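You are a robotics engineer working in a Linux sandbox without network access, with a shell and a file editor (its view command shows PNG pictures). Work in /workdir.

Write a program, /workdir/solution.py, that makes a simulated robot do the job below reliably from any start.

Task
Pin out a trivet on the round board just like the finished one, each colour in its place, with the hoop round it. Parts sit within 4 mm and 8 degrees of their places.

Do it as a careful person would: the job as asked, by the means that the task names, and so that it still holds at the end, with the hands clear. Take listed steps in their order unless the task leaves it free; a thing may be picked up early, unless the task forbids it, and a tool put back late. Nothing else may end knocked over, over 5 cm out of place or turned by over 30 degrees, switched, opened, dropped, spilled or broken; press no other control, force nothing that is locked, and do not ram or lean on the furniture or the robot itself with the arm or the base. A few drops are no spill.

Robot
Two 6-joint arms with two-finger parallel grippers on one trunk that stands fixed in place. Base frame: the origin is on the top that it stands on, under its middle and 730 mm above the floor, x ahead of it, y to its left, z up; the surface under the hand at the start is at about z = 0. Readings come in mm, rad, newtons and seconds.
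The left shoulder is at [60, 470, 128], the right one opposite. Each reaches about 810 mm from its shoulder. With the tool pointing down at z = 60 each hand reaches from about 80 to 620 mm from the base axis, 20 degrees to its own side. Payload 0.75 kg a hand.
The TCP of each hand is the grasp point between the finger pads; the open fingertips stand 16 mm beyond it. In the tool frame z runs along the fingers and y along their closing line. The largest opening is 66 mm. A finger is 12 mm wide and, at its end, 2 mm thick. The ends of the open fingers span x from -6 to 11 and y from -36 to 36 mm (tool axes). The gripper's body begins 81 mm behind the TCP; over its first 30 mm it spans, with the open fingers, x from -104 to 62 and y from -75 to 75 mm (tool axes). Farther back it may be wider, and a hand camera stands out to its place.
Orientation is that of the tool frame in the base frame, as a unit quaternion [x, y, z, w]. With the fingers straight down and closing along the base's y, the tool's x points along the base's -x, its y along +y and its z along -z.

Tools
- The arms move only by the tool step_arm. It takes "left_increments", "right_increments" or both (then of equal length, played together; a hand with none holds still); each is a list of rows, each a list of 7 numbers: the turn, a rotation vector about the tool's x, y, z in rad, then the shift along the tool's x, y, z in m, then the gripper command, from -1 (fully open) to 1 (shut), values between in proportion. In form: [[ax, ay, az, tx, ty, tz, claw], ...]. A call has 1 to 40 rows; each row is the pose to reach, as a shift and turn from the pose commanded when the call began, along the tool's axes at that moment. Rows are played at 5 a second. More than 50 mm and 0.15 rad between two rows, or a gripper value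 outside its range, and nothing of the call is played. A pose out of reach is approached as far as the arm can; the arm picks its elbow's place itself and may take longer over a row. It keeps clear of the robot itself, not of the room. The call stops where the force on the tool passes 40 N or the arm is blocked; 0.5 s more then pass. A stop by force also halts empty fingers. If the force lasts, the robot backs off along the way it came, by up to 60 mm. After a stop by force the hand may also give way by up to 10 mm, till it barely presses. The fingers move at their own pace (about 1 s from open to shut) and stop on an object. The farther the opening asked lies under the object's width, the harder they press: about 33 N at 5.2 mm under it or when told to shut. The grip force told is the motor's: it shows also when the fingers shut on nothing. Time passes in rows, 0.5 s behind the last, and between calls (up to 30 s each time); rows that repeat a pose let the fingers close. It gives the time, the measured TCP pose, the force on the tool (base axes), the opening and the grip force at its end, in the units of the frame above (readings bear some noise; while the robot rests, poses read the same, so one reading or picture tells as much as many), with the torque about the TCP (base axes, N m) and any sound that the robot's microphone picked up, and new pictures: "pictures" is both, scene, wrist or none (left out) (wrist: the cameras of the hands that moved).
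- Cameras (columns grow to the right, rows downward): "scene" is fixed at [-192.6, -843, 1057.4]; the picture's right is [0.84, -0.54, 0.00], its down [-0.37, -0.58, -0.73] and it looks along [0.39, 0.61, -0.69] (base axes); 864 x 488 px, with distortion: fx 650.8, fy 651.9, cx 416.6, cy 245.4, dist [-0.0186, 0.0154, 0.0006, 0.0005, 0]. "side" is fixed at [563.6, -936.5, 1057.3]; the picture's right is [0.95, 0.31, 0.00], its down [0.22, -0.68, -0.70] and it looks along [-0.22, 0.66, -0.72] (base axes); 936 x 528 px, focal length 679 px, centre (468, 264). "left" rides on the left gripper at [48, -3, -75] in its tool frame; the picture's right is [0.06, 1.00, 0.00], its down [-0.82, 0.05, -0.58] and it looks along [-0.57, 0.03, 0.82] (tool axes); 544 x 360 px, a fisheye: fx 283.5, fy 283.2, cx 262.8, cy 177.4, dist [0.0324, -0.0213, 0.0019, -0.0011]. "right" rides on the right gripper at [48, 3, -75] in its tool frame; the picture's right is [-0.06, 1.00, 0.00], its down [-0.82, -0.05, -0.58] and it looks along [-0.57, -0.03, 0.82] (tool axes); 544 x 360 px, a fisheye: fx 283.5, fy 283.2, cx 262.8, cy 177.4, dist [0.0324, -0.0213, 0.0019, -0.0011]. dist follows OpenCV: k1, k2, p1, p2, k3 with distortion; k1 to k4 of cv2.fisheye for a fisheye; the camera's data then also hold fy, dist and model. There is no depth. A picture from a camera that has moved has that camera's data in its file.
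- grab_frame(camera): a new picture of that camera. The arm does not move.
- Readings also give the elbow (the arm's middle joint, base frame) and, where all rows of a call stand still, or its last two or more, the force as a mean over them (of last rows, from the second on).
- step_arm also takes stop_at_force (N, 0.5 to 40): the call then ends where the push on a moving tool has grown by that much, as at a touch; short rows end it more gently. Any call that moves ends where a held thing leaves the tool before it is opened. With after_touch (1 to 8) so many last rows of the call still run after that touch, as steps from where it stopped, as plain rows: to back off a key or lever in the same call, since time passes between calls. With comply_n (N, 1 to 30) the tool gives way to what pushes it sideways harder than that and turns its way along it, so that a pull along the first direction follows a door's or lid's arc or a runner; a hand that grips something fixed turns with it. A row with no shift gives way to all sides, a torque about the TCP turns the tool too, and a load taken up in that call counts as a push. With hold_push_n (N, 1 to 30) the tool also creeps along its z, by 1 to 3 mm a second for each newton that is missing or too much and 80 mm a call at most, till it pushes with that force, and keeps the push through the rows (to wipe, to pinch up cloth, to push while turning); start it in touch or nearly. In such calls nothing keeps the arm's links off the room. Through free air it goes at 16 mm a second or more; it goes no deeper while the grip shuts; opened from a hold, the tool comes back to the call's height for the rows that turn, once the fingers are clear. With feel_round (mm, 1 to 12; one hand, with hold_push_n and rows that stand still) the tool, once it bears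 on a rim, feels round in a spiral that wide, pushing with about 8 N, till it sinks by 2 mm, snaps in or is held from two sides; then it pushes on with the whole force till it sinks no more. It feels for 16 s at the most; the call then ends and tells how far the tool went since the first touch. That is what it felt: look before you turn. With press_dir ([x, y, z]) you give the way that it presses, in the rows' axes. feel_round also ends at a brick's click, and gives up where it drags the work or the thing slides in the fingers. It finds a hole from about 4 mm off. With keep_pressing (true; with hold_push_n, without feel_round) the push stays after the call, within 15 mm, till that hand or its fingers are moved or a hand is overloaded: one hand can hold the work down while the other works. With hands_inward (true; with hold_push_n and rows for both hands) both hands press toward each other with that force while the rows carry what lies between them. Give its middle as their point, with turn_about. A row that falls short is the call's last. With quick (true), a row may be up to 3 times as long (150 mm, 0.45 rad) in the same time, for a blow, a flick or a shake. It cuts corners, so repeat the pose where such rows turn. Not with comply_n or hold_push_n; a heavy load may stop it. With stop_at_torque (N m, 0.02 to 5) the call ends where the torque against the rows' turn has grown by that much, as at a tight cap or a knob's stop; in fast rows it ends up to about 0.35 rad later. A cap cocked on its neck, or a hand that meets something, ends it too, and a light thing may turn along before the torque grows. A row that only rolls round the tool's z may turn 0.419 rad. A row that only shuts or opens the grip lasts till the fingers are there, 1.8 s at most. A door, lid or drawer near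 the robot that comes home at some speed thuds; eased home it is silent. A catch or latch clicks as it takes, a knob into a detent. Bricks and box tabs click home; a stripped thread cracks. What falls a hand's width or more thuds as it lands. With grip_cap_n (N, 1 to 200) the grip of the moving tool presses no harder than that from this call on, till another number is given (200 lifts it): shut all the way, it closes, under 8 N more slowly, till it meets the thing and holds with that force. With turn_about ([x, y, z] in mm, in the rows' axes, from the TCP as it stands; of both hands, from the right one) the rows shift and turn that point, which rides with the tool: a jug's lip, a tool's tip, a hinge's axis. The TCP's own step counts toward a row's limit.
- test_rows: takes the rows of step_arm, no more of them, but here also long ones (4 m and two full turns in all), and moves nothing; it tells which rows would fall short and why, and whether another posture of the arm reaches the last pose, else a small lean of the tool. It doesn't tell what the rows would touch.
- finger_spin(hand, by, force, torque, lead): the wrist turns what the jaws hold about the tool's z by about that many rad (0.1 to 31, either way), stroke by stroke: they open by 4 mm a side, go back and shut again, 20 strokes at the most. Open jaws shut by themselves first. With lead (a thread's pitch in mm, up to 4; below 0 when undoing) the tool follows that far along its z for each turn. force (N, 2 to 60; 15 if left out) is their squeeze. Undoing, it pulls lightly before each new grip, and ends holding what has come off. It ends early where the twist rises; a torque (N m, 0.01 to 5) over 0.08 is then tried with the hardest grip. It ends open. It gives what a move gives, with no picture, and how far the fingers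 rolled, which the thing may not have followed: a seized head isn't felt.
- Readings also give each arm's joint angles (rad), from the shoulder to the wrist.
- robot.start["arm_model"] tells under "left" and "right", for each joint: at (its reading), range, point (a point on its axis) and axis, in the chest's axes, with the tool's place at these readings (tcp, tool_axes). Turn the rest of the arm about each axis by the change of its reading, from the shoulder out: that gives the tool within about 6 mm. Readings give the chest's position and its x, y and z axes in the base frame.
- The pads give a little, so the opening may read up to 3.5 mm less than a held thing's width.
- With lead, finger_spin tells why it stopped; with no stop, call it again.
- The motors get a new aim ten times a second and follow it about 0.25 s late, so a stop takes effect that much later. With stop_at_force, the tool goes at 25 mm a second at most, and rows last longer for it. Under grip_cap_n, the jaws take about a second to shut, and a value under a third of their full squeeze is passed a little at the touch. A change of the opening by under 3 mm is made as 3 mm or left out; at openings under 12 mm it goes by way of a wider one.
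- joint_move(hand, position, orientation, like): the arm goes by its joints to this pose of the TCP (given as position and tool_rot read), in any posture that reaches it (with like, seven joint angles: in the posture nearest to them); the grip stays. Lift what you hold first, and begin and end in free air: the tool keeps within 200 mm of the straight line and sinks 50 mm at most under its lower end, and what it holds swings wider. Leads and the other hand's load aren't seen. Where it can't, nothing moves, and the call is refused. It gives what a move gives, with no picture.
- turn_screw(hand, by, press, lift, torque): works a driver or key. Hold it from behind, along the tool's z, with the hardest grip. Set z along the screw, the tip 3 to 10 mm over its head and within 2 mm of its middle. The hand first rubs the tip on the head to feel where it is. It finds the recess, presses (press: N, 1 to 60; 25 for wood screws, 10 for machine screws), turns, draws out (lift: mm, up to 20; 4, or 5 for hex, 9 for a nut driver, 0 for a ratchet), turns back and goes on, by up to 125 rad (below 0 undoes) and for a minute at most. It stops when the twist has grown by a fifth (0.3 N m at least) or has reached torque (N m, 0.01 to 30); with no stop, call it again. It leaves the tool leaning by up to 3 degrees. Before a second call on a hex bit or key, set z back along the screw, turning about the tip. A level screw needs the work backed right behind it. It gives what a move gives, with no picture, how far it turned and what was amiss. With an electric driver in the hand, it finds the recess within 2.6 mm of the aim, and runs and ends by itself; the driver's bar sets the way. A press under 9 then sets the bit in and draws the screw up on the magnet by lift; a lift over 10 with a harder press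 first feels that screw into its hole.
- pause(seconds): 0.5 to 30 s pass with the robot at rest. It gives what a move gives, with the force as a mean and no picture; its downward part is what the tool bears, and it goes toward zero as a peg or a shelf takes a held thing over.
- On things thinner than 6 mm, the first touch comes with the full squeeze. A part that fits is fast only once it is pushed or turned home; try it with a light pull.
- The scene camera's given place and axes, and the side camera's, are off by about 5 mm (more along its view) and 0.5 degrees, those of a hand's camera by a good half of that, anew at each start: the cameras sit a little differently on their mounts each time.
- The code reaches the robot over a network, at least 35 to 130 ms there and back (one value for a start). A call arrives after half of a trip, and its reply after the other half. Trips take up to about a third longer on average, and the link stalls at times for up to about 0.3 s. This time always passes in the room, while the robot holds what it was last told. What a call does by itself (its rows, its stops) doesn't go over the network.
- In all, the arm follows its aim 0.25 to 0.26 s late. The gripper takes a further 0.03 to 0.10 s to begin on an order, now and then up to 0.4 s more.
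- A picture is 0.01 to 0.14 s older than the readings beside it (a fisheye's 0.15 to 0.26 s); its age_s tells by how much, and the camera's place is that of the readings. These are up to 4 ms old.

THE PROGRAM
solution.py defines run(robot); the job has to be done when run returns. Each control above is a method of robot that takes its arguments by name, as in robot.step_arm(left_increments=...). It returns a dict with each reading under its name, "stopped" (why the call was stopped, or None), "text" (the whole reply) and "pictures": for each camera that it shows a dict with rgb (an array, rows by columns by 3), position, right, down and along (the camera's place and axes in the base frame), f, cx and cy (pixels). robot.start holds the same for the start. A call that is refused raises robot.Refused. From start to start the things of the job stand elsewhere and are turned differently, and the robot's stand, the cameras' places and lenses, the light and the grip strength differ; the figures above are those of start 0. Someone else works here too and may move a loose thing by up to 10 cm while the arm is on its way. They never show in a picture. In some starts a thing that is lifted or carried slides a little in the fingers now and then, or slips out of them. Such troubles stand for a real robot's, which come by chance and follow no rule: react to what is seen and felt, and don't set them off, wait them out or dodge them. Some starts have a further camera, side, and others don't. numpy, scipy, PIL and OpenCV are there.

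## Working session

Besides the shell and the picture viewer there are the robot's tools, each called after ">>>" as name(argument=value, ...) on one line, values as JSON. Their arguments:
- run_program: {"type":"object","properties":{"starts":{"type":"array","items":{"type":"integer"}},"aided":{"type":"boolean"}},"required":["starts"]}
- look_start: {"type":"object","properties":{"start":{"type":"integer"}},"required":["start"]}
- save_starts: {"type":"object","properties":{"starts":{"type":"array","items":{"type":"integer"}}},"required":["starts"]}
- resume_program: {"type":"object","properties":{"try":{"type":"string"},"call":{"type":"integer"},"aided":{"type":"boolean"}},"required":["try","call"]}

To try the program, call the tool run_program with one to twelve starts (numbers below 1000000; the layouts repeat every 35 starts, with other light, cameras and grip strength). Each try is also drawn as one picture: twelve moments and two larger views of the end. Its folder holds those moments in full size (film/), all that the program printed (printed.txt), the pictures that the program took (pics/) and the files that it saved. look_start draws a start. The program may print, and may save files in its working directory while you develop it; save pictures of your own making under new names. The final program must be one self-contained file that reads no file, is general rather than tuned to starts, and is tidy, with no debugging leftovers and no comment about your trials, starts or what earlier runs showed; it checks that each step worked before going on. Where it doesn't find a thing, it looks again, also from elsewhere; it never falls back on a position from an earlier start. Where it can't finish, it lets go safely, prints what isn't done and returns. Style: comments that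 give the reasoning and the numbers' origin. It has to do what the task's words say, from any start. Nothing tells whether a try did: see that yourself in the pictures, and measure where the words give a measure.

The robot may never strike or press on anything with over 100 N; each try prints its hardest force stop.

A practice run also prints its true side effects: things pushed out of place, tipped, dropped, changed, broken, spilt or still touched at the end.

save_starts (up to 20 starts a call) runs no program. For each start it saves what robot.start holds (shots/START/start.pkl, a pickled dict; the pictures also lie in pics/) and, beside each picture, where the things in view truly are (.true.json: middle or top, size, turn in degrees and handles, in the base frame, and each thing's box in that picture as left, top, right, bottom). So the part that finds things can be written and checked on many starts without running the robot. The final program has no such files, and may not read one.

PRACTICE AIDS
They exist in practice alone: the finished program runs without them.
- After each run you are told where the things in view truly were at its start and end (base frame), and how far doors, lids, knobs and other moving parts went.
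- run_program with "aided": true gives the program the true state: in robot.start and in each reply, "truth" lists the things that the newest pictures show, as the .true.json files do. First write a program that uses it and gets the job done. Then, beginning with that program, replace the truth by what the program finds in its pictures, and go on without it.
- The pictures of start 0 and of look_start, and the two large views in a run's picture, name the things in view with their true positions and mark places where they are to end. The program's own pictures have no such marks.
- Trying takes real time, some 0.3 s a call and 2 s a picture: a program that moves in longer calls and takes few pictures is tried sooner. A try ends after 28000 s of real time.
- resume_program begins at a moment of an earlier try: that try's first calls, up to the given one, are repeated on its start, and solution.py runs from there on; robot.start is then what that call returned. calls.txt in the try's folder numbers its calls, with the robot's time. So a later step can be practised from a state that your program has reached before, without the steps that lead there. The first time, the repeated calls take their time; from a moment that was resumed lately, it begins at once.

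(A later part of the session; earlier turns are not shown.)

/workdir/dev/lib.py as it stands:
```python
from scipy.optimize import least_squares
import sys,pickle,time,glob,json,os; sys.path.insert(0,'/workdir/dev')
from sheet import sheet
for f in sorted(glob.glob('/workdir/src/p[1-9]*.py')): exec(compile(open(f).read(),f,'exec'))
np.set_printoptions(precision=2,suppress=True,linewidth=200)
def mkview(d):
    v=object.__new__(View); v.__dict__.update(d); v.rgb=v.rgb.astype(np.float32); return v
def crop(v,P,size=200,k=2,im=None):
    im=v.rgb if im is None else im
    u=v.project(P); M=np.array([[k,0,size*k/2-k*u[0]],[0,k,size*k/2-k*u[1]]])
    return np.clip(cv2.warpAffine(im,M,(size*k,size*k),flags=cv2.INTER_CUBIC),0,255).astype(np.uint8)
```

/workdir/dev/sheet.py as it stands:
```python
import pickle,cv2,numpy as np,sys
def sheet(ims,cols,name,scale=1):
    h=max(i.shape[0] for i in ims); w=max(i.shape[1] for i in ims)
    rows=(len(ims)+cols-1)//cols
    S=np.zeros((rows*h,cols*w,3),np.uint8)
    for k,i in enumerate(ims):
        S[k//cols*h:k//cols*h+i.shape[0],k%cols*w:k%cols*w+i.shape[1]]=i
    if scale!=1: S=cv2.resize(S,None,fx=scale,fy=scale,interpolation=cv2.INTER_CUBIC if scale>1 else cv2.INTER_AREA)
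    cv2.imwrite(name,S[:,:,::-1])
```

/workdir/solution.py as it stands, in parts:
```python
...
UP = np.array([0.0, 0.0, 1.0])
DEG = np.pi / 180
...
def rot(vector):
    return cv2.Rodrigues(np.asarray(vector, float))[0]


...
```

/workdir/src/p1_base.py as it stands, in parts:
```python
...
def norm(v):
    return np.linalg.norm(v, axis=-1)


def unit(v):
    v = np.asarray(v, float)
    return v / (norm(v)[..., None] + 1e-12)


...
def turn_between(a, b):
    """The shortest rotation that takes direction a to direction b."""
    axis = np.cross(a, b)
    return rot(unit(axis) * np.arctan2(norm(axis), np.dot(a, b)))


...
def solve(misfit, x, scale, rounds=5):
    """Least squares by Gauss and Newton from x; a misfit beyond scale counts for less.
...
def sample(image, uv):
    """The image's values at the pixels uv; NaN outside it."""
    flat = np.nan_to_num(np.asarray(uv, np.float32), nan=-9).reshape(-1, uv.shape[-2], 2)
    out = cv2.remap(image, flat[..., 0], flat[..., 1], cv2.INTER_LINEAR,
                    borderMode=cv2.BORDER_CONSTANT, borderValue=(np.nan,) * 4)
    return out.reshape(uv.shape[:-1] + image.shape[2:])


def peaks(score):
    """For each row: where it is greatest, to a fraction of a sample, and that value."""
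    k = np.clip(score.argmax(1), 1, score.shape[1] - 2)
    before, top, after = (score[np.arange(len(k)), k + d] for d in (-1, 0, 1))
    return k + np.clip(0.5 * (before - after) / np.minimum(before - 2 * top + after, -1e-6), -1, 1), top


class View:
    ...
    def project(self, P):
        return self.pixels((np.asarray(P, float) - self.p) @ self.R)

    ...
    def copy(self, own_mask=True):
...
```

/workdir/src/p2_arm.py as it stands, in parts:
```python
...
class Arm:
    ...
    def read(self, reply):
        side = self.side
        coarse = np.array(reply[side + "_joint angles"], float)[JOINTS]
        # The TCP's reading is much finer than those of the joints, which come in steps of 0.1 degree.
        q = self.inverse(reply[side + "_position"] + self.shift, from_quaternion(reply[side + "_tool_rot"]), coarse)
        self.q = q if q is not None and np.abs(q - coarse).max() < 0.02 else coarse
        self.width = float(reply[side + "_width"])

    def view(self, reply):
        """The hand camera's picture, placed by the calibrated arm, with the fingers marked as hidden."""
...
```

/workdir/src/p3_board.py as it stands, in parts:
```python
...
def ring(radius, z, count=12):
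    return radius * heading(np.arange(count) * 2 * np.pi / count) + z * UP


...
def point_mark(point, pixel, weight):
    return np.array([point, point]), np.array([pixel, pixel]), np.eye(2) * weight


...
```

View /workdir/dev/a.png

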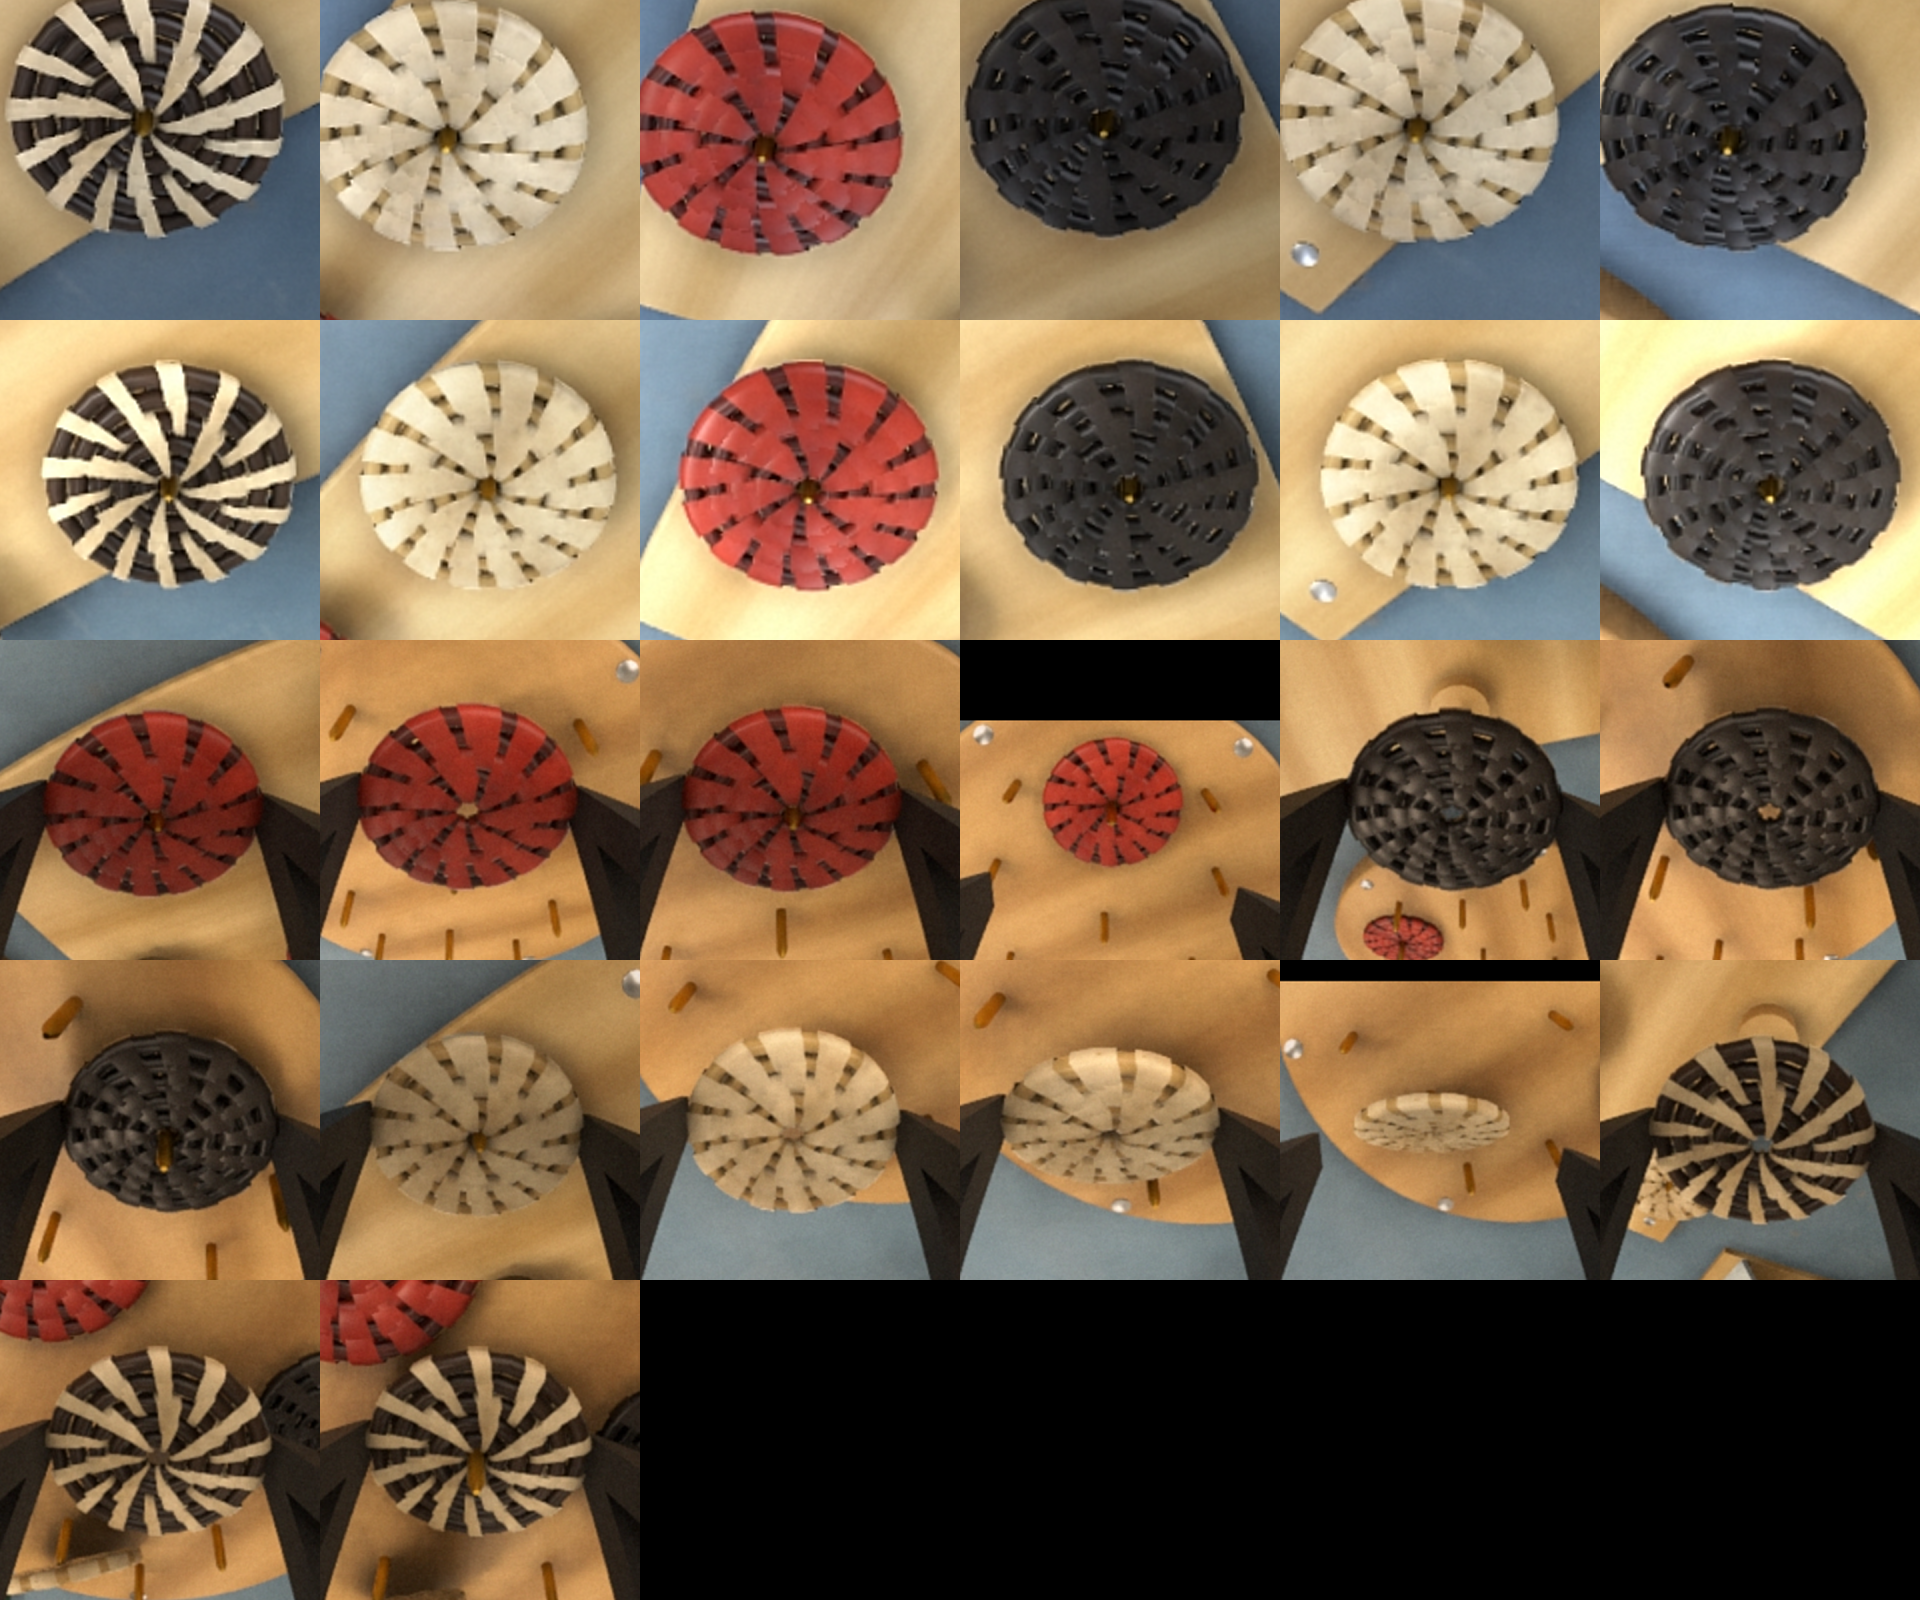

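View /workdir/dev/b.png

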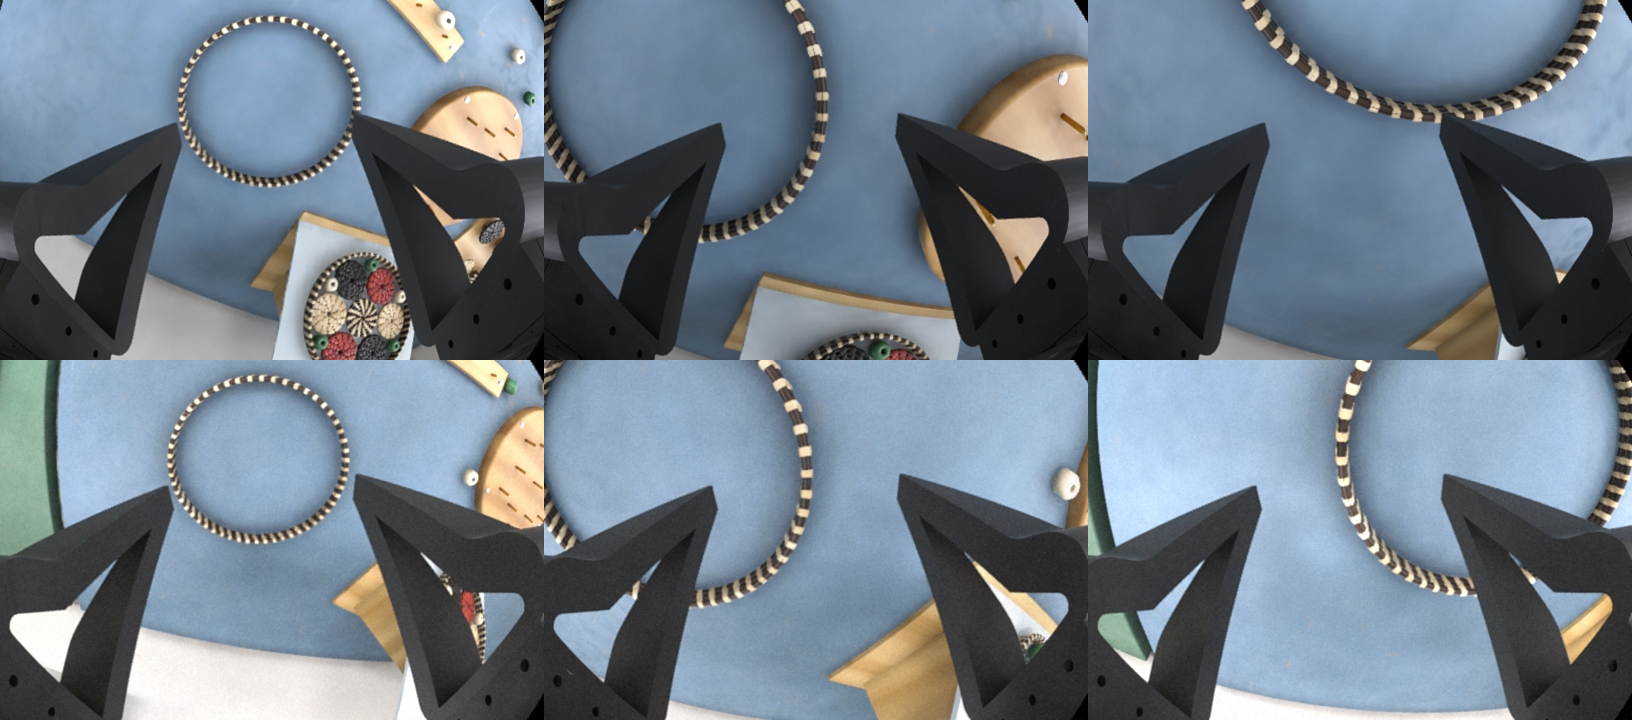

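```bash
cd /workdir; cat > src/p4_parts.py <<'E'
# ---------------------------------------------------------------- rosettes, beads and the hoop

class Kind:
    """A kind of part, as a solid of revolution; profile holds (radius, height) of the upper half of its section."""

    def __init__(self, name, profile, colours):
        self.name, self.colours = name, colours
        self.section = np.array([(r, side * z) for r, z in profile for side in (-1, 1)])
        self.radius, self.half = self.section.max(0)
        self.surface = np.vstack([ring(r, z, 72) for r, z in self.section])


# Sections fitted to the outlines in hand camera pictures.
ROSETTE = Kind("rosette", [(27.6, 0.8), (26.9, 2.2), (25.3, 3)], ("striped", "cream", "red", "black"))
BEAD = Kind("bead", [(9.5, 0), (9.4, 1.5), (9.15, 3), (8.7, 4.5), (8.0, 5.9), (7.1, 7.0), (6, 7.5)], ("green", "cream"))
HOOP = Kind("hoop", [(87, 5.5), (87.8, 7), (89.5, 7.5), (91.2, 7), (92, 5.5)], ("striped",))
BORE_RADIUS, BORE_MOUTH = 2.6, 6.6      # where a bead's bore begins to look dark


def opponent(rgb):
    """Lightness and two colour differences; these count double, as shadows change them least."""
    r, g, b = np.moveaxis(rgb, -1, 0)
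    return np.stack([(r + g + b) / 3, 1.5 * (r - b), 2 * g - r - b], -1)


def doubt(shift, turn):
    """The covariance of a pose that may be off by so much along and about each axis."""
    return np.diag(np.r_[np.ones(3) * shift, np.ones(3) * turn] ** 2)


class Part:
    """A part's middle and axis, with the covariance of their shift and turn."""

    def __init__(self, kind, colour, centre, axis=UP, covariance=None):
        self.kind, self.colour, self.centre, self.axis = kind, colour, np.array(centre, float), unit(axis)
        self.covariance = doubt(1, 0.02) if covariance is None else covariance
        self.match = self.seen = 0.0    # the share of the visible outline that lay on an edge; the share visible

    def __str__(self):
        return f"{self.colour} {self.kind.name}"

    def placed(self, p, R):
        """This part, given in the frame (p, R), in the outer frame."""
        both = np.kron(np.eye(2), R)
        return Part(self.kind, self.colour, p + R @ self.centre, R @ self.axis, both @ self.covariance @ both.T)

    def within(self, p, R):
        return self.placed(-R.T @ p, R.T)

    def tilt(self):
        return np.arccos(min(1.0, abs(self.axis[2])))

    def points(self, local):
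        return self.centre + local @ turn_between(UP, self.axis).T

    def outline(self, view):
        """Points of the part that lie on its outline in this view, and for each a direction out of the part."""
        if self.kind is HOOP:
            out = ring(1, 0, 120)
            P = self.points(out[:, None] * HOOP.section[:, :1] + UP * HOOP.section[:, 1:])
            across = unit(np.cross(self.points(np.cross(UP, out)) - self.centre, P.mean(1) - view.p))
            extent, rows = ((P - view.p) * across[:, None]).sum(2), np.arange(len(P))
            return np.vstack([P[rows, extent.argmax(1)], P[rows, extent.argmin(1)]]), np.vstack([across, -across])
        P, sight = self.points(self.kind.surface), unit(self.centre - view.p)
        across = ring(1, 0, 72) @ turn_between(UP, sight).T
        return P[((P - view.p) @ across.T / ((P - view.p) @ sight)[:, None]).argmax(0)], across

    def edge_marks(self, view, image, reach):
        """The outline's points with the pixels and normals of the picture's edges, up to reach pixels away."""
        P, across = self.outline(view)
        uv = view.project(P)
        tangent = unit(view.project(P + 0.1 * np.cross(across, unit(P - view.p))) - uv)
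        normal = tangent[:, ::-1] * [1, -1]
        normal *= np.sign(((view.project(P + 0.1 * across) - uv) * normal).sum(1))[:, None]
        line = uv[:, None] + normal[:, None] * np.arange(-reach - 1, reach + 4.01, 0.5)[:, None]
        colour = np.mean([sample(image, line + k * tangent[:, None]) for k in (-1, 0, 1)], 0)
        change = norm(opponent(colour[:, 4:] - colour[:, :-4]))
        # The outline has an even ground outside it, which the edges within the weave have not.
        edge = change[:, :-6] - 0.6 * np.nan_to_num(np.maximum(change[:, 6:] - 8, 0))
        level = 20 + 0.15 * np.nan_to_num(colour[:, 2:-8].mean(2))
        strength = np.nan_to_num(np.tanh(np.maximum(edge, 0) / level))
        # First the whole outline is shifted and swollen to where it meets most edges; then each point looks round it.
        steps = np.arange(-reach, reach + 0.1, max(1, reach / 8))
        trials = np.array(list(itertools.product(steps, steps, steps[np.abs(steps) <= reach / 3])))
        offset = trials[:, :2] @ normal.T + trials[:, 2:]
        index = np.clip((offset + reach) * 2, 0, 4 * reach).round().astype(int)
        votes = (strength[np.arange(len(P)), index] * (np.abs(offset) <= reach)).sum(1) - 0.5 * norm(trials) / reach
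        near = np.exp(-0.5 * ((np.arange(4 * reach + 1) / 2 - reach - offset[votes.argmax(), :, None]) / (1.5 + reach / 4)) ** 2)
        k = np.clip((np.nan_to_num(edge) * near).argmax(1), 1, 4 * reach - 1)
        rows = np.arange(len(P))
        around = change[rows[:, None], k[:, None] + [-1, 0, 1]]
        visible = np.isfinite(change[:, 2 * reach - 2:2 * reach + 3]).all(1)
        good = np.isfinite(around).all(1) & (strength[rows, k] > 0.25)
        at = k + peaks(np.nan_to_num(around))[0] - 1
        return P[good], (uv + normal * (at / 2 - reach)[:, None])[good], normal[good], visible

    def bore_mark(self, view, reach):
        """The mouth of a bead's bore with the pixel of the dark spot that matches it; None if none shows."""
        facing = self.axis * np.sign(self.axis @ (view.p - self.centre))
        mouth = self.centre + facing * BORE_MOUTH
        if facing @ unit(view.p - mouth) < 0.35:
            return None
        uv = view.project(mouth)
        rim = view.project(mouth + ring(BORE_RADIUS, 0) @ turn_between(UP, facing).T) - uv
        spots = uv + np.stack(np.meshgrid(*[np.arange(-reach, reach + 0.1, 0.5)] * 2), -1)
        light = np.log(view.visible().sum(2) + 30)
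        inside, outside = (sample(light, spots[:, :, None] + rim * k) for k in (0.7, 1.35))
        contrast = np.nan_to_num(np.sort(outside - inside, -1)[..., :9].mean(-1))
        if contrast.max() < 0.07:
            return None
        weight = np.maximum(contrast - 0.8 * contrast.max(), 0)
        return mouth, (spots * weight[..., None]).sum((0, 1)) / weight.sum()

    def fit(self, view, slack, reaches=(8, 3, 2)):
        """The part refitted to this view; slack is the covariance of what may have changed since the last one."""
        image, x = view.visible(), np.zeros(7)
        root = np.linalg.cholesky(self.covariance + slack + doubt(1e-3, 1e-5))
        part = self
        for reach in reaches:
            P, seen, normal, visible = part.edge_marks(view, image, reach)
            edges = len(P)
            bore = part.bore_mark(view, reach + 2) if self.kind is BEAD and reach <= 4 else None
            if bore:
                P, seen, normal = (np.vstack(pair) for pair in zip((P, seen, normal), point_mark(*bore, 2.0)))
            arms = (P - part.centre) @ rot(root[3:] @ x[:6])

            def misfit(x):
                step = root @ x[:6]
                error = ((view.project(self.centre + step[:3] + arms @ rot(step[3:]).T) - seen) * normal).sum(1)
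                error[:edges] += 0.4 * x[6]     # blur and glare swell or shrink the whole outline by about 0.4 px
                return np.r_[error, 1.0 * x]    # neighbouring marks err alike, so each counts as good to 1 px only

            x, information, error = solve(misfit, x, 0.7, 3)
            step = root @ x[:6]
            part = Part(self.kind, self.colour, self.centre + step[:3], rot(step[3:]) @ self.axis,
                        root @ np.linalg.inv(information)[:6, :6] @ root.T)
        part.seen, part.bore = visible.mean(), bore is not None
        part.match = (np.abs(error[:edges]) < 1.0).sum() / max(visible.sum(), 12)
        part.swell = 0.4 * x[6]
        return part
E
cat > dev/f1.py <<'E'
exec(open('dev/lib.py').read())
O=pickle.load(open('dev/O.pkl','rb'))
K={'rosette':ROSETTE,'bead':BEAD,'hoop':HOOP}
def draw(v,p,size,k=2):
    im=crop(v,p.centre,size,k); u0=v.project(p.centre)
    for u in v.project(p.outline(v)[0]): cv2.circle(im,tuple(((u-u0)*k+size*k/2).round().astype(int)),1,(255,0,255),-1)
    return im
if __name__=='__main__':
  kind=sys.argv[1]; ims=[]
  for k,o in O.items():
    for v in o['V']:
        x=v.get('truth')
        if v['tag']!='rest' or not x or kind not in x['name']: continue
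        c=mkview(v['view']); t=np.array(x['centre'],float); t[2]-=.5*(kind!='rosette'); t[:2]+=o['board'][0][:2]-[round((o['board'][0][0]-280)/50)*50+280,40]
        p=Part(K[kind],'',t,UP,doubt([5,5,.01],.002)); t0=time.time(); p=p.fit(c,doubt(0,0),(20,8,3,2)); dt=time.time()-t0
        q=p.fit(c,doubt(5,.2),(3,2))
        print(k,x['name'][:7].ljust(7),f'd {norm(c.p-t):4.0f}',(p.centre-t)[:2],f'match {p.match:.2f} seen {p.seen:.2f} swell {p.swell:5.2f} | free dz {q.centre[2]-t[2]:5.1f}',q.axis[:2]/DEG,f'{q.match:.2f} bore {q.bore} {dt:.2f}')
        ims.append(draw(c,q,*{'rosette':(160,2),'bead':(100,2),'hoop':(400,1)}[kind]))
  sheet(ims[:40],{'rosette':6,'bead':9,'hoop':4}[kind],'dev/a.png')
E
python dev/f1.py rosette; python dev/f1.py hoop; python dev/f1.py bead
```

```text
start109 striped d  116 [-2.6   1.73] match 0.74 seen 1.00 swell -0.64 | free dz  -0.3 [-0.32 -0.71] 0.69 bore False 0.03
start109 cream r d  117 [-2.01 -0.73] match 0.81 seen 1.00 swell  0.95 | free dz   1.8 [ 0.2  -0.08] 0.83 bore False 0.02
start109 red ros d  118 [-1.51 -0.51] match 0.88 seen 1.00 swell  0.45 | free dz   1.3 [ 0.24 -1.19] 0.88 bore False 0.02
start109 black r d  117 [-2.73  1.  ] match 0.77 seen 0.97 swell  0.01 | free dz   0.5 [ 1.16 -0.56] 0.89 bore False 0.02
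start109 cream r d  116 [-1.91  1.28] match 0.82 seen 1.00 swell  0.22 | free dz   0.5 [ 0.32 -0.13] 0.82 bore False 0.02
start109 black r d  118 [-1.28  0.39] match 0.82 seen 1.00 swell  0.16 | free dz   0.7 [-0.31 -1.15] 0.85 bore False 0.02
start17 striped d  126 [-0.66  1.2 ] match 0.64 seen 1.00 swell -0.81 | free dz  -1.0 [ 1.43 -1.37] 0.81 bore False 0.02
start17 cream r d  126 [-0.54  0.28] match 0.67 seen 1.00 swell  0.53 | free dz   1.1 [-1.05  0.42] 0.72 bore False 0.02
start17 red ros d  124 [-0.41 -0.34] match 0.90 seen 1.00 swell  0.17 | free dz   1.2 [ 0.98 -1.37] 0.86 bore False 0.02
start17 black r d  124 [-0.71  1.25] match 0.81 seen 1.00 swell -0.40 | free dz   0.2 [ 1.98 -1.7 ] 0.89 bore False 0.02
start17 cream r d  125 [-0.55  0.71] match 0.81 seen 1.00 swell  0.04 | free dz   0.1 [0.93 0.81] 0.81 bore False 0.02
start17 black r d  123 [-0.24  0.27] match 0.86 seen 1.00 swell -0.30 | free dz  -0.1 [ 0.59 -0.73] 0.89 bore False 0.02
start20 striped d  128 [ 3.02 -0.68] match 0.69 seen 1.00 swell -0.50 | free dz  -0.5 [ 0.51 -1.31] 0.75 bore False 0.02
start20 cream r d  129 [2.69 0.28] match 0.67 seen 1.00 swell  0.26 | free dz   1.4 [ 0.14 -1.66] 0.69 bore False 0.02
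start20 red ros d  127 [1.55 0.12] match 0.92 seen 1.00 swell  0.17 | free dz   0.7 [ 0.22 -0.81] 0.94 bore False 0.02
start20 black r d  128 [3.04 0.18] match 0.96 seen 1.00 swell -0.51 | free dz   0.3 [ 1.26 -0.89] 0.94 bore False 0.02
start20 cream r d  127 [ 1.73 -0.91] match 0.78 seen 1.00 swell  0.17 | free dz   0.5 [0.57 0.12] 0.81 bore False 0.02
start20 black r d  128 [ 1.47 -0.2 ] match 0.90 seen 1.00 swell -0.28 | free dz  -0.2 [ 0.78 -0.71] 0.94 bore False 0.02
start7 striped d  126 [ 5.43 -0.92] match 0.75 seen 1.00 swell -0.78 | free dz  -1.0 [ 0.01 -1.92] 0.74 bore False 0.02
start7 cream r d  126 [6.26 1.07] match 0.78 seen 1.00 swell  0.91 | free dz   1.9 [-0.91 -0.71] 0.79 bore False 0.02
start7 red ros d  125 [3.89 0.9 ] match 0.94 seen 1.00 swell  0.10 | free dz   0.6 [ 0.36 -0.6 ] 0.96 bore False 0.01
start7 black r d  126 [6.46 0.86] match 0.90 seen 1.00 swell -0.25 | free dz   0.0 [ 1.18 -0.68] 0.96 bore False 0.01
start7 cream r d  126 [ 4.12 -1.48] match 0.82 seen 1.00 swell  0.13 | free dz   0.7 [ 0.14 -0.73] 0.81 bore False 0.02
start7 black r d  126 [3.1  0.09] match 0.89 seen 1.00 swell -0.49 | free dz  -0.3 [ 0.6  -0.98] 0.96 bore False 0.02
start109 striped d  287 [ 0.39 -0.45] match 1.00 seen 0.90 swell -0.03 | free dz   0.2 [0.22 0.49] 0.99 bore False 0.05
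start109 striped d  159 [0.71 0.11] match 0.92 seen 0.45 swell -0.24 | free dz   0.4 [0.27 0.32] 0.97 bore False 0.03
start109 striped d  163 [6.79 0.41] match 0.06 seen 0.45 swell  0.05 | free dz   0.8 [ 0.92 -1.7 ] 0.06 bore False 0.03
start17 striped d  290 [-0.36 -1.56] match 1.00 seen 0.97 swell -0.02 | free dz   0.6 [0.43 0.52] 1.00 bore False 0.04
start17 striped d  163 [-0.19 -0.42] match 0.95 seen 0.39 swell -0.12 | free dz  -0.3 [0.17 0.35] 0.89 bore False 0.04
start17 striped d  157 [-1.1  -0.79] match 0.88 seen 0.43 swell -0.02 | free dz  -0.7 [0.22 0.14] 0.87 bore False 0.03
start20 striped d  289 [-3.68 -1.39] match 1.00 seen 0.91 swell -0.04 | free dz  -0.1 [0.36 0.3 ] 0.99 bore False 0.04
start20 striped d  166 [-3.71 -1.19] match 0.90 seen 0.40 swell -0.20 | free dz  -0.3 [ 0.58 -0.11] 0.93 bore False 0.03
start20 striped d  159 [-4.13 -1.36] match 0.84 seen 0.44 swell -0.21 | free dz   0.4 [ 0.01 -0.03] 0.81 bore False 0.03
start7 striped d  288 [-7.17 -3.38] match 0.98 seen 0.95 swell -0.01 | free dz  -0.8 [0.6  0.18] 0.97 bore False 0.03
start7 striped d  165 [-7.02 -2.57] match 0.93 seen 0.32 swell -0.04 | free dz  -0.6 [0.26 0.44] 0.84 bore False 0.03
start7 striped d  151 [-8.35 -3.29] match 0.79 seen 0.42 swell -0.13 | free dz  -1.3 [ 0.49 -0.09] 0.80 bore False 0.03
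start109 green b d  198 [ 1.35 -0.43] match 1.00 seen 1.00 swell  0.38 | free dz   1.7 [ 0.38 -2.13] 1.00 bore True 0.03
start109 green b d  139 [ 1.29 -0.46] match 1.00 seen 1.00 swell  0.75 | free dz   3.5 [ 0.59 -0.62] 1.00 bore True 0.03
start109 green b d  102 [ 0.99 -0.26] match 0.94 seen 1.00 swell  0.97 | free dz   3.2 [0.22 1.08] 0.83 bore True 0.03
start109 cream b d  200 [ 0.64 -0.22] match 0.94 seen 1.00 swell  0.58 | free dz   1.7 [ 0.77 -1.34] 0.96 bore True 0.03
start109 cream b d  140 [0.09 0.19] match 0.90 seen 1.00 swell  1.00 | free dz   6.5 [-0.35 -1.46] 0.92 bore True 0.03
start109 green b d  200 [ 0.23 -0.3 ] match 1.00 seen 1.00 swell  0.33 | free dz   1.7 [-1.21 -1.5 ] 1.00 bore True 0.03
start109 green b d  137 [-0.08  0.4 ] match 1.00 seen 1.00 swell  0.57 | free dz   2.7 [-0.08 -0.6 ] 1.00 bore True 0.03
start109 green b d  101 [-0.03  0.71] match 0.82 seen 1.00 swell  0.57 | free dz   2.1 [0.89 1.2 ] 0.74 bore True 0.03
start109 cream b d  202 [ 0.99 -0.62] match 1.00 seen 1.00 swell  0.60 | free dz   1.8 [-0.94 -1.76] 1.00 bore True 0.03
start109 cream b d  138 [ 1.02 -0.61] match 0.99 seen 1.00 swell  1.13 | free dz   6.9 [-0.28 -1.14] 0.93 bore True 0.03
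start17 green b d  197 [-0.42 -0.42] match 1.00 seen 1.00 swell  0.21 | free dz   1.3 [-3.01 -0.88] 1.00 bore True 0.03
start17 green b d  134 [-0.58 -0.  ] match 0.99 seen 1.00 swell  0.51 | free dz   2.4 [-1.71  1.04] 0.94 bore True 0.03
start17 green b d   97 [-1.    0.06] match 0.90 seen 1.00 swell  0.76 | free dz   1.9 [0.7  1.53] 0.94 bore True 0.03
start17 cream b d  193 [0.51 0.24] match 1.00 seen 1.00 swell  0.96 | free dz   1.4 [-0.4  -2.07] 1.00 bore True 0.03
start17 cream b d  134 [0. 0.] match 0.00 seen 1.00 swell  0.00 | free dz   0.0 [0. 0.] 0.00 bore False 0.02
start17 cream b d   94 [0. 0.] match 0.00 seen 1.00 swell  0.00 | free dz   0.0 [0. 0.] 0.00 bore False 0.03
start17 green b d  187 [0.53 0.69] match 1.00 seen 1.00 swell  0.33 | free dz   1.9 [-0.69 -2.43] 1.00 bore True 0.03
start17 green b d  129 [0.33 1.29] match 1.00 seen 1.00 swell  0.73 | free dz   3.2 [ 0.16 -1.47] 0.96 bore True 0.03
start17 green b d  196 [ 0.02 -0.21] match 0.89 seen 1.00 swell  0.47 | free dz   2.5 [-3.59  7.52] 0.90 bore False 0.03
start17 green b d  135 [-0.09 -0.32] match 0.72 seen 1.00 swell  0.27 | free dz   3.1 [-10.55  -3.08] 0.78 bore False 0.03
start17 cream b d  193 [0.67 0.46] match 1.00 seen 1.00 swell  0.95 | free dz   1.5 [-0.82 -0.71] 1.00 bore True 0.03
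start17 cream b d  133 [0.16 0.93] match 0.99 seen 1.00 swell  1.26 | free dz   7.1 [-1.34 -1.93] 0.93 bore True 0.03
start20 green b d  194 [-0.34  1.49] match 1.00 seen 1.00 swell  0.29 | free dz   1.6 [-0.71 -2.52] 1.00 bore True 0.03
start20 green b d  135 [-0.55  1.5 ] match 0.99 seen 1.00 swell  0.52 | free dz   2.4 [ 0.29 -0.85] 1.00 bore True 0.03
start20 green b d   99 [-0.9   1.54] match 0.92 seen 1.00 swell  1.01 | free dz   3.1 [ 0.76 -0.11] 0.83 bore True 0.03
start20 cream b d  201 [-3.03  0.66] match 0.90 seen 1.00 swell  0.41 | free dz   2.0 [-2.28 -2.98] 0.89 bore True 0.03
start20 cream b d  137 [-3.13  0.94] match 0.96 seen 1.00 swell  0.96 | free dz   5.5 [-1.61 -2.7 ] 0.93 bore True 0.03
start20 green b d  201 [-5.47  0.89] match 1.00 seen 1.00 swell  0.31 | free dz   1.6 [-1.07 -0.6 ] 1.00 bore True 0.03
start20 green b d  137 [-4.9  1.3] match 1.00 seen 1.00 swell  0.43 | free dz   2.3 [-1.68  0.12] 1.00 bore True 0.03
start20 green b d  102 [-5.52  1.09] match 0.88 seen 1.00 swell  0.63 | free dz   2.2 [ 1.84 -2.15] 0.92 bore True 0.03
start7 green b d  196 [-10.88  -2.32] match 1.00 seen 1.00 swell  0.19 | free dz   1.2 [-1.86 -0.1 ] 1.00 bore True 0.03
start7 green b d  136 [9.85 2.35] match 0.12 seen 1.00 swell  0.01 | free dz   0.3 [-3.92 -2.28] 0.12 bore False 0.03
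start7 green b d   95 [ 2.1  -1.02] match 0.16 seen 0.93 swell -0.08 | free dz  -0.7 [-2.99  3.28] 0.16 bore False 0.03
start7 cream b d  187 [-1.1   2.31] match 0.99 seen 1.00 swell  0.99 | free dz   1.6 [-2.08 -0.86] 1.00 bore True 0.03
start7 cream b d  129 [-1.61  2.79] match 0.89 seen 1.00 swell  1.21 | free dz   6.8 [-0.42 -2.7 ] 0.97 bore True 0.03
start7 cream b d   97 [-1.67  3.15] match 0.83 seen 1.00 swell  1.33 | free dz   4.5 [-0.52  1.08] 0.92 bore True 0.03
start7 cream b d  199 [-7.7  -0.06] match 1.00 seen 1.00 swell  0.91 | free dz   1.5 [-0.76 -1.11] 1.00 bore True 0.03
start7 cream b d  134 [0. 0.] match 0.00 seen 1.00 swell  0.00 | free dz   0.0 [0. 0.] 0.00 bore False 0.02
start7 green b d  190 [-4.49  4.05] match 1.00 seen 1.00 swell  0.35 | free dz   1.7 [ 0.27 -1.39] 1.00 bore True 0.03
start7 green b d  130 [-4.74  4.52] match 0.97 seen 1.00 swell  0.78 | free dz   5.6 [-2.93  3.75] 0.96 bore True 0.03
```

```bash
cd /workdir; cat > dev/f2.py <<'E'
exec(open('dev/f1.py').read().split("if __name__")[0])
rows=[]
for k,o in O.items():
    for v in o['V']:
        x=v.get('truth')
        if v['tag']!='rest' or not x or 'bead' not in x['name'] or x['tilt']>3: continue
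        c=mkview(v['view']); t=np.array(x['centre'],float); t[2]-=.5; t[:2]+=o['board'][0][:2]-[round((o['board'][0][0]-280)/50)*50+280,40]
        p=Part(BEAD,'',t,UP,doubt([5,5,.01],.002)).fit(c,doubt(0,0),(20,8,3,2))
        if p.match<.7 or norm(c.p-t)>150: continue
        P,seen,n,_=p.edge_marks(c,c.visible(),3); e=((seen-c.project(P))*n).sum(1)*norm(c.p-t)/283
        for a,b in zip(P[:,2]-t[2],e): rows.append((round(a,1),b,'green' in x['name'],norm(c.p-t)>115))
rows=np.array(rows)
for z in np.unique(rows[:,0]):
    print(z,*[f"{np.median(rows[m,1]):5.2f} ({m.sum():3d})" for g in(1,0) for f in(0,1) for m in [(rows[:,0]==z)&(rows[:,2]==g)&(rows[:,3]==f)]])
E
python dev/f2.py 2>/dev/null
```

```text
-5.9  0.58 ( 57)   nan (  0)  0.66 (  9)   nan (  0)
-4.5  0.31 ( 47)  0.51 ( 90)  0.85 ( 11)  0.78 ( 62)
-3.0  0.00 ( 29)  0.24 ( 70)  0.38 (  6)  0.88 ( 51)
-1.5 -0.06 ( 20)  0.00 ( 42)  0.43 (  4)  0.47 ( 29)
0.0 -0.00 ( 24)  0.00 ( 51)  0.20 (  5)  0.19 ( 38)
1.5  0.20 ( 20)  0.31 ( 37)  0.35 (  4)  0.47 ( 26)
3.0  0.56 ( 24)  0.48 ( 51)  0.71 (  6)  0.70 ( 37)
4.5  0.51 ( 35)  0.39 ( 99)  0.66 (  7)  0.60 ( 70)
5.9  0.31 ( 60)  0.25 ( 64)  0.45 ( 14)  0.49 ( 46)
7.0  0.23 ( 44)   nan (  0)  0.36 (  6)   nan (  0)
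```

```bash
cd /workdir; sed -i 's/^BEAD = Kind.*/BEAD = Kind("bead", [(9.55, 0), (9.55, 2), (9.5, 3.5), (9.15, 4.9), (8.4, 6.1), (7.3, 7.1), (6, 7.5)], ("green", "cream"))/' src/p4_parts.py; python dev/f2.py 2>/dev/null; cat > dev/f3.py <<'E'
exec(open('dev/f1.py').read().split("if __name__")[0])
ims=[]
for k,o in O.items():
    last=None
    for v in o['V']:
        x=v.get('truth')
        if not x or 'bead' not in x['name']: continue
        c=mkview(v['view'])
        if v['tag']=='rest':
            t=np.array(x['centre'],float); t[2]-=.5; t[:2]+=o['board'][0][:2]-[round((o['board'][0][0]-280)/50)*50+280,40]
            last=Part(BEAD,'',t,UP,doubt([5,5,.01],.002)).fit(c,doubt(0,0),(20,8,3,2)); hold=None
        elif v['tag']=='held' and last.match>.7:
            if hold is None:
                hold=last.within(*c.tool); print(k,x['name'],'expected',hold.centre,hold.axis[:2]/DEG,c.width); hold.centre[1]=0; hold.covariance=doubt([1.5,.3,.7],.05)
            tv=c.copy(); tv.p,tv.R=o['mount']['right']
            h=hold.fit(tv,doubt(0,0),(6,3,2)); g=hold.fit(tv,doubt(5,.3),(6,3,2))
            print('   ',h.centre,h.axis[:2]/DEG,f'{h.match:.2f} {h.seen:.2f} sw {h.swell:.2f}',h.bore,'free',g.centre,g.axis[:2]/DEG,'truth tilt',x['tilt'],f'{h.placed(*c.tool).tilt()/DEG:.1f}'); ims.append(draw(tv,h,100))
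sheet(ims[:40],8,'dev/a.png')
E
python dev/f3.py
```

```text
-4.9 -0.06 (114) -0.15 (117)  0.17 ( 22)  0.12 ( 82)
-3.5 -0.39 ( 44) -0.32 ( 98)  0.24 (  9)  0.21 ( 71)
-2.0 -0.21 (  6) -0.15 ( 13)  0.10 (  2)  0.05 ( 10)
2.0 -0.05 (  9) -0.05 ( 11)  0.00 (  1)  0.03 (  8)
3.5  0.08 ( 38)  0.01 ( 84)  0.19 (  9)  0.23 ( 60)
4.9 -0.04 ( 66) -0.15 (181)  0.25 ( 14)  0.15 (129)
6.1 -0.15 ( 83)   nan (  0)  0.05 ( 15)   nan (  0)
start109 green bead expected [ 1.26 -4.01 10.85] [-9.26  0.09] 17.8
    [ 1.68 -0.13 10.88] [-10.42   0.2 ] 0.97 0.46 sw -0.04 True free [ 1.63 -0.22 10.98] [-10.87   0.97] truth tilt 0 1.2
    [ 1.77 -0.07 10.76] [-10.67  -0.11] 1.00 0.47 sw 0.10 True free [ 1.96 -0.08 10.42] [-11.2    0.02] truth tilt 0 1.4
    [ 1.74 -0.01 10.78] [-10.47  -0.36] 1.03 0.46 sw 0.10 True free [ 1.91  0.02 10.48] [-10.71  -0.57] truth tilt 1 1.0
    [ 1.78 -0.13 10.75] [-10.49   0.23] 1.00 0.47 sw 0.09 True free [ 2.04 -0.16 10.27] [-10.77   0.56] truth tilt 1 1.2
start109 green bead expected [-0.1  -3.36 10.88] [-9.22  0.12] 17.2
    [ 0.59 -0.04 11.06] [-11.66   0.38] 1.00 0.44 sw -0.18 True free [ 0.53 -0.08 11.2 ] [-12.45   0.76] truth tilt 0 2.5
    [ 0.65  0.03 11.  ] [-11.36   0.11] 1.00 0.46 sw -0.10 True free [ 0.53  0.04 11.22] [-12.29  -0.16] truth tilt 0 2.5
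    [ 0.65 -0.01 11.02] [-12.22   0.55] 1.00 0.46 sw -0.12 True free [ 0.5  -0.01 11.29] [-12.68   0.56] truth tilt 1 3.1
    [ 0.63  0.03 11.01] [-11.61   0.12] 0.97 0.46 sw -0.11 True free [ 0.44  0.06 11.41] [-12.63  -0.17] truth tilt 2 0.8
start17 green bead expected [-0.61  2.52 10.09] [-8.13  0.26] 17.3
    [-1.3  -0.27 10.14] [-10.1    1.56] 1.06 0.46 sw -0.31 True free [-1.62 -0.35 10.68] [-10.72   2.31] truth tilt 0 2.4
    [-1.27 -0.22 10.13] [-10.45   1.44] 1.03 0.47 sw -0.21 True free [-1.5  -0.28 10.54] [-10.75   1.96] truth tilt 1 2.2
    [-1.25 -0.12 10.14] [-9.93  0.15] 1.03 0.47 sw -0.25 True free [-1.55 -0.16 10.64] [-10.63   0.39] truth tilt 2 1.2
    [-1.2  -0.12  9.98] [-9.06  0.74] 0.76 0.46 sw -0.01 True free [-0.98 -0.2   9.68] [-9.38  1.58] truth tilt 3 2.1
start20 green bead expected [ 2.14 -0.74 10.62] [-9.56 -0.07] 17.3
    [ 1.92  0.01 10.63] [-10.13  -0.52] 1.00 0.44 sw -0.07 True free [ 2.05  0.07 10.38] [-10.14  -1.  ] truth tilt 0 0.7
    [ 2.03  0.04 10.56] [-10.78  -0.41] 1.00 0.44 sw 0.03 True free [ 2.11  0.07 10.4 ] [-11.2   -0.75] truth tilt 0 1.2
    [ 1.95  0.08 10.62] [-10.51  -0.63] 1.03 0.44 sw -0.02 True free [ 1.93  0.11 10.66] [-10.92  -1.08] truth tilt 0 1.1
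    [ 2.01  0.03 10.58] [-10.83  -0.55] 1.00 0.44 sw -0.01 True free [ 2.07  0.05 10.49] [-11.36  -0.78] truth tilt 0 1.3
start20 green bead expected [ 4.25 -0.86 11.13] [-8.85 -0.26] 17.6
    [ 3.99  0.23 11.27] [-11.62  -0.4 ] 1.00 0.50 sw -0.51 True free [ 4.61  0.26 10.16] [-11.79  -0.15] truth tilt 0 2.8
    [ 4.02  0.1  11.27] [-11.7   -0.05] 1.00 0.49 sw -0.36 True free [ 3.54  0.06 12.22] [-12.54  -0.3 ] truth tilt 0 2.8
    [ 4.    0.1  11.28] [-10.74  -0.25] 1.03 0.50 sw -0.43 True free [ 3.37  0.08 12.51] [-11.73  -0.8 ] truth tilt 1 1.4
    [ 3.95  0.14 11.18] [-10.63  -0.22] 0.94 0.50 sw -0.11 True free [ 4.2   0.18 10.74] [-11.25  -0.26] truth tilt 3 1.0
start7 cream bead expected [ 1.49 -0.17 14.2 ] [-9.44 -0.39] 17.7
    [ 2.1  -0.13 14.11] [-11.14   1.39] 0.97 0.50 sw 0.09 True free [ 2.48 -0.17 13.35] [-11.08   2.25] truth tilt 0 2.5
    [ 2.26 -0.07 14.  ] [-11.83   0.73] 1.00 0.50 sw 0.26 True free [ 2.69 -0.04 13.12] [-12.17   0.96] truth tilt 0 2.7
    [ 2.15 -0.15 14.05] [-11.16   0.7 ] 0.92 0.50 sw 0.15 True free [ 2.59 -0.18 13.14] [-11.17   1.47] truth tilt 1 1.3
    [ 2.25  0.01 14.03] [-12.15   0.23] 1.00 0.51 sw 0.30 True free [ 2.66  0.03 13.19] [-12.48   0.37] truth tilt 1 2.1
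```

```bash
cd /workdir; sed -i 's/^BEAD = Kind.*/BEAD = Kind("bead", [(9.5, 0), (9.5, 2), (9.4, 3.5), (9.05, 4.9), (8.3, 6.1), (7.3, 7.1), (6, 7.5)], ("green", "cream"))/; s/BORE_MOUTH = 2.6, 6.6 /BORE_MOUTH = 2.6, 6.85/' src/p4_parts.py; cat > dev/f4.py <<'E'
exec(open('dev/f1.py').read().split("if __name__")[0])
ims=[]
log,notes=pickle.load(open('runs/007_start0/log.pkl','rb')); name=None
for i,tag,kw in notes:
    if tag=='held' and 'rosette' in kw['name']:
        c=mkview(kw['view']); p,R=c.tool; tv=c.copy(); tv.p,tv.R=R.T@(c.p-p),R.T@c.R
        if kw['name']!=name: name=kw['name']; h=Part(ROSETTE,'',*kw['hold'],doubt([1.5,.5,1],.03)); print(name,h.centre,h.axis[:2]/DEG); h.centre[1]=0
        g=h.fit(tv,doubt([1,.1,1],[.01,.1,.01]),(10,4,2)); t=kw['truth']
        print('   ',g.centre,g.axis[:2]/DEG,f'{g.match:.2f} {g.seen:.2f} sw {g.swell:.2f}',np.sqrt(np.diag(g.covariance))[:3],t and t['tilt'],f'{g.placed(*c.tool).tilt()/DEG:.1f}'); ims.append(draw(tv,g,240,1))
        h=g
sheet(ims,8,'dev/a.png')
E
python dev/f4.py
```

```text
red rosette [ 3.49 -0.21  9.55] [-6.55  1.75]
    [ 1.84 -0.85 10.  ] [-7.45  1.66] 0.90 0.72 sw -0.05 [0.24 0.1  0.56] 0 0.9
    [ 1.76 -0.85  9.95] [-6.56  1.79] 0.86 0.78 sw 0.00 [0.22 0.08 0.5 ] 3 3.2
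    [ 1.76 -0.86 10.12] [-7.14  1.78] 0.93 0.75 sw -0.02 [0.22 0.08 0.51] 4 3.2
    [ 1.86 -0.82  9.95] [-7.77  1.89] 0.89 0.74 sw 0.01 [0.22 0.08 0.52] 2 1.1
    [ 1.82 -0.8   9.99] [-7.59  1.75] 0.89 0.74 sw -0.01 [0.22 0.08 0.51] 1 0.4
    [ 1.8  -0.78 10.12] [-7.56  1.84] 0.92 0.74 sw -0.03 [0.22 0.08 0.51] 1 0.5
black rosette [ 3.21 -0.68 10.69] [-9.17 -2.17]
    [ 2.18 -0.91 10.72] [-10.14  -2.56] 0.85 0.72 sw -0.01 [0.23 0.1  0.56] 0 1.1
    [ 2.3  -0.92 10.56] [-10.03  -2.46] 0.77 0.72 sw 0.03 [0.22 0.08 0.54] 2 1.7
    [ 2.28 -0.92 10.69] [-9.92 -2.33] 0.80 0.76 sw -0.02 [0.22 0.08 0.53] 3 2.6
    [ 2.28 -0.9  10.62] [-10.39  -2.28] 0.79 0.72 sw 0.00 [0.22 0.08 0.54] 1 1.8
    [ 2.19 -0.9  10.7 ] [-10.26  -2.43] 0.85 0.72 sw -0.01 [0.22 0.08 0.53] 1 1.7
    [ 2.19 -0.91 10.75] [-10.28  -2.64] 0.86 0.71 sw 0.00 [0.22 0.08 0.53] 1 2.0
cream rosette [ 2.98 -1.06  8.65] [-6.21 -0.11]
    [ 1.83 -1.36 10.76] [-7.01 -0.99] 0.64 0.74 sw -0.07 [0.26 0.13 0.63] 0 1.2
    [ 1.23 -1.   11.88] [-5.39 -0.74] 0.77 0.74 sw -0.12 [0.25 0.11 0.6 ] 5 5.9
    [ 1.17 -0.98 11.39] [-7.01 -0.33] 0.82 0.76 sw 0.04 [0.23 0.09 0.54] 3 2.5
    [ 1.19 -0.94 11.41] [-7.41  0.05] 0.81 0.72 sw -0.02 [0.23 0.09 0.53] 2 1.5
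    [ 0.49 -1.19 11.14] [-21.53   3.44] 0.56 0.67 sw -0.01 [0.28 0.11 0.59] 21 13.6
    [ 0.46 -1.2  10.82] [-12.17   3.27] 0.12 0.69 sw 0.04 [0.94 0.15 0.95] 45 4.5
striped rosette [ 3.8  -0.43 10.21] [-8.82 -1.69]
    [ 2.91 -0.88  8.55] [-10.57  -2.04] 0.69 0.71 sw 0.04 [0.25 0.11 0.6 ] 0 1.8
    [ 2.8  -0.92  9.21] [-9.07 -2.19] 0.68 0.74 sw -0.04 [0.23 0.09 0.55] 2 2.1
    [ 3.22 -0.82  7.8 ] [-10.72  -1.73] 0.55 0.71 sw 0.06 [0.23 0.1  0.57] 3 2.3
    [ 3.2  -0.82  8.  ] [-10.67  -1.81] 0.65 0.71 sw -0.02 [0.22 0.09 0.54] 2 3.5
    [ 3.1  -0.85  8.12] [-10.8   -1.68] 0.63 0.71 sw -0.01 [0.22 0.09 0.53] 3 4.2
    [ 3.   -0.86  8.29] [-10.31  -1.8 ] 0.59 0.71 sw -0.02 [0.22 0.09 0.54] 3 4.6
```

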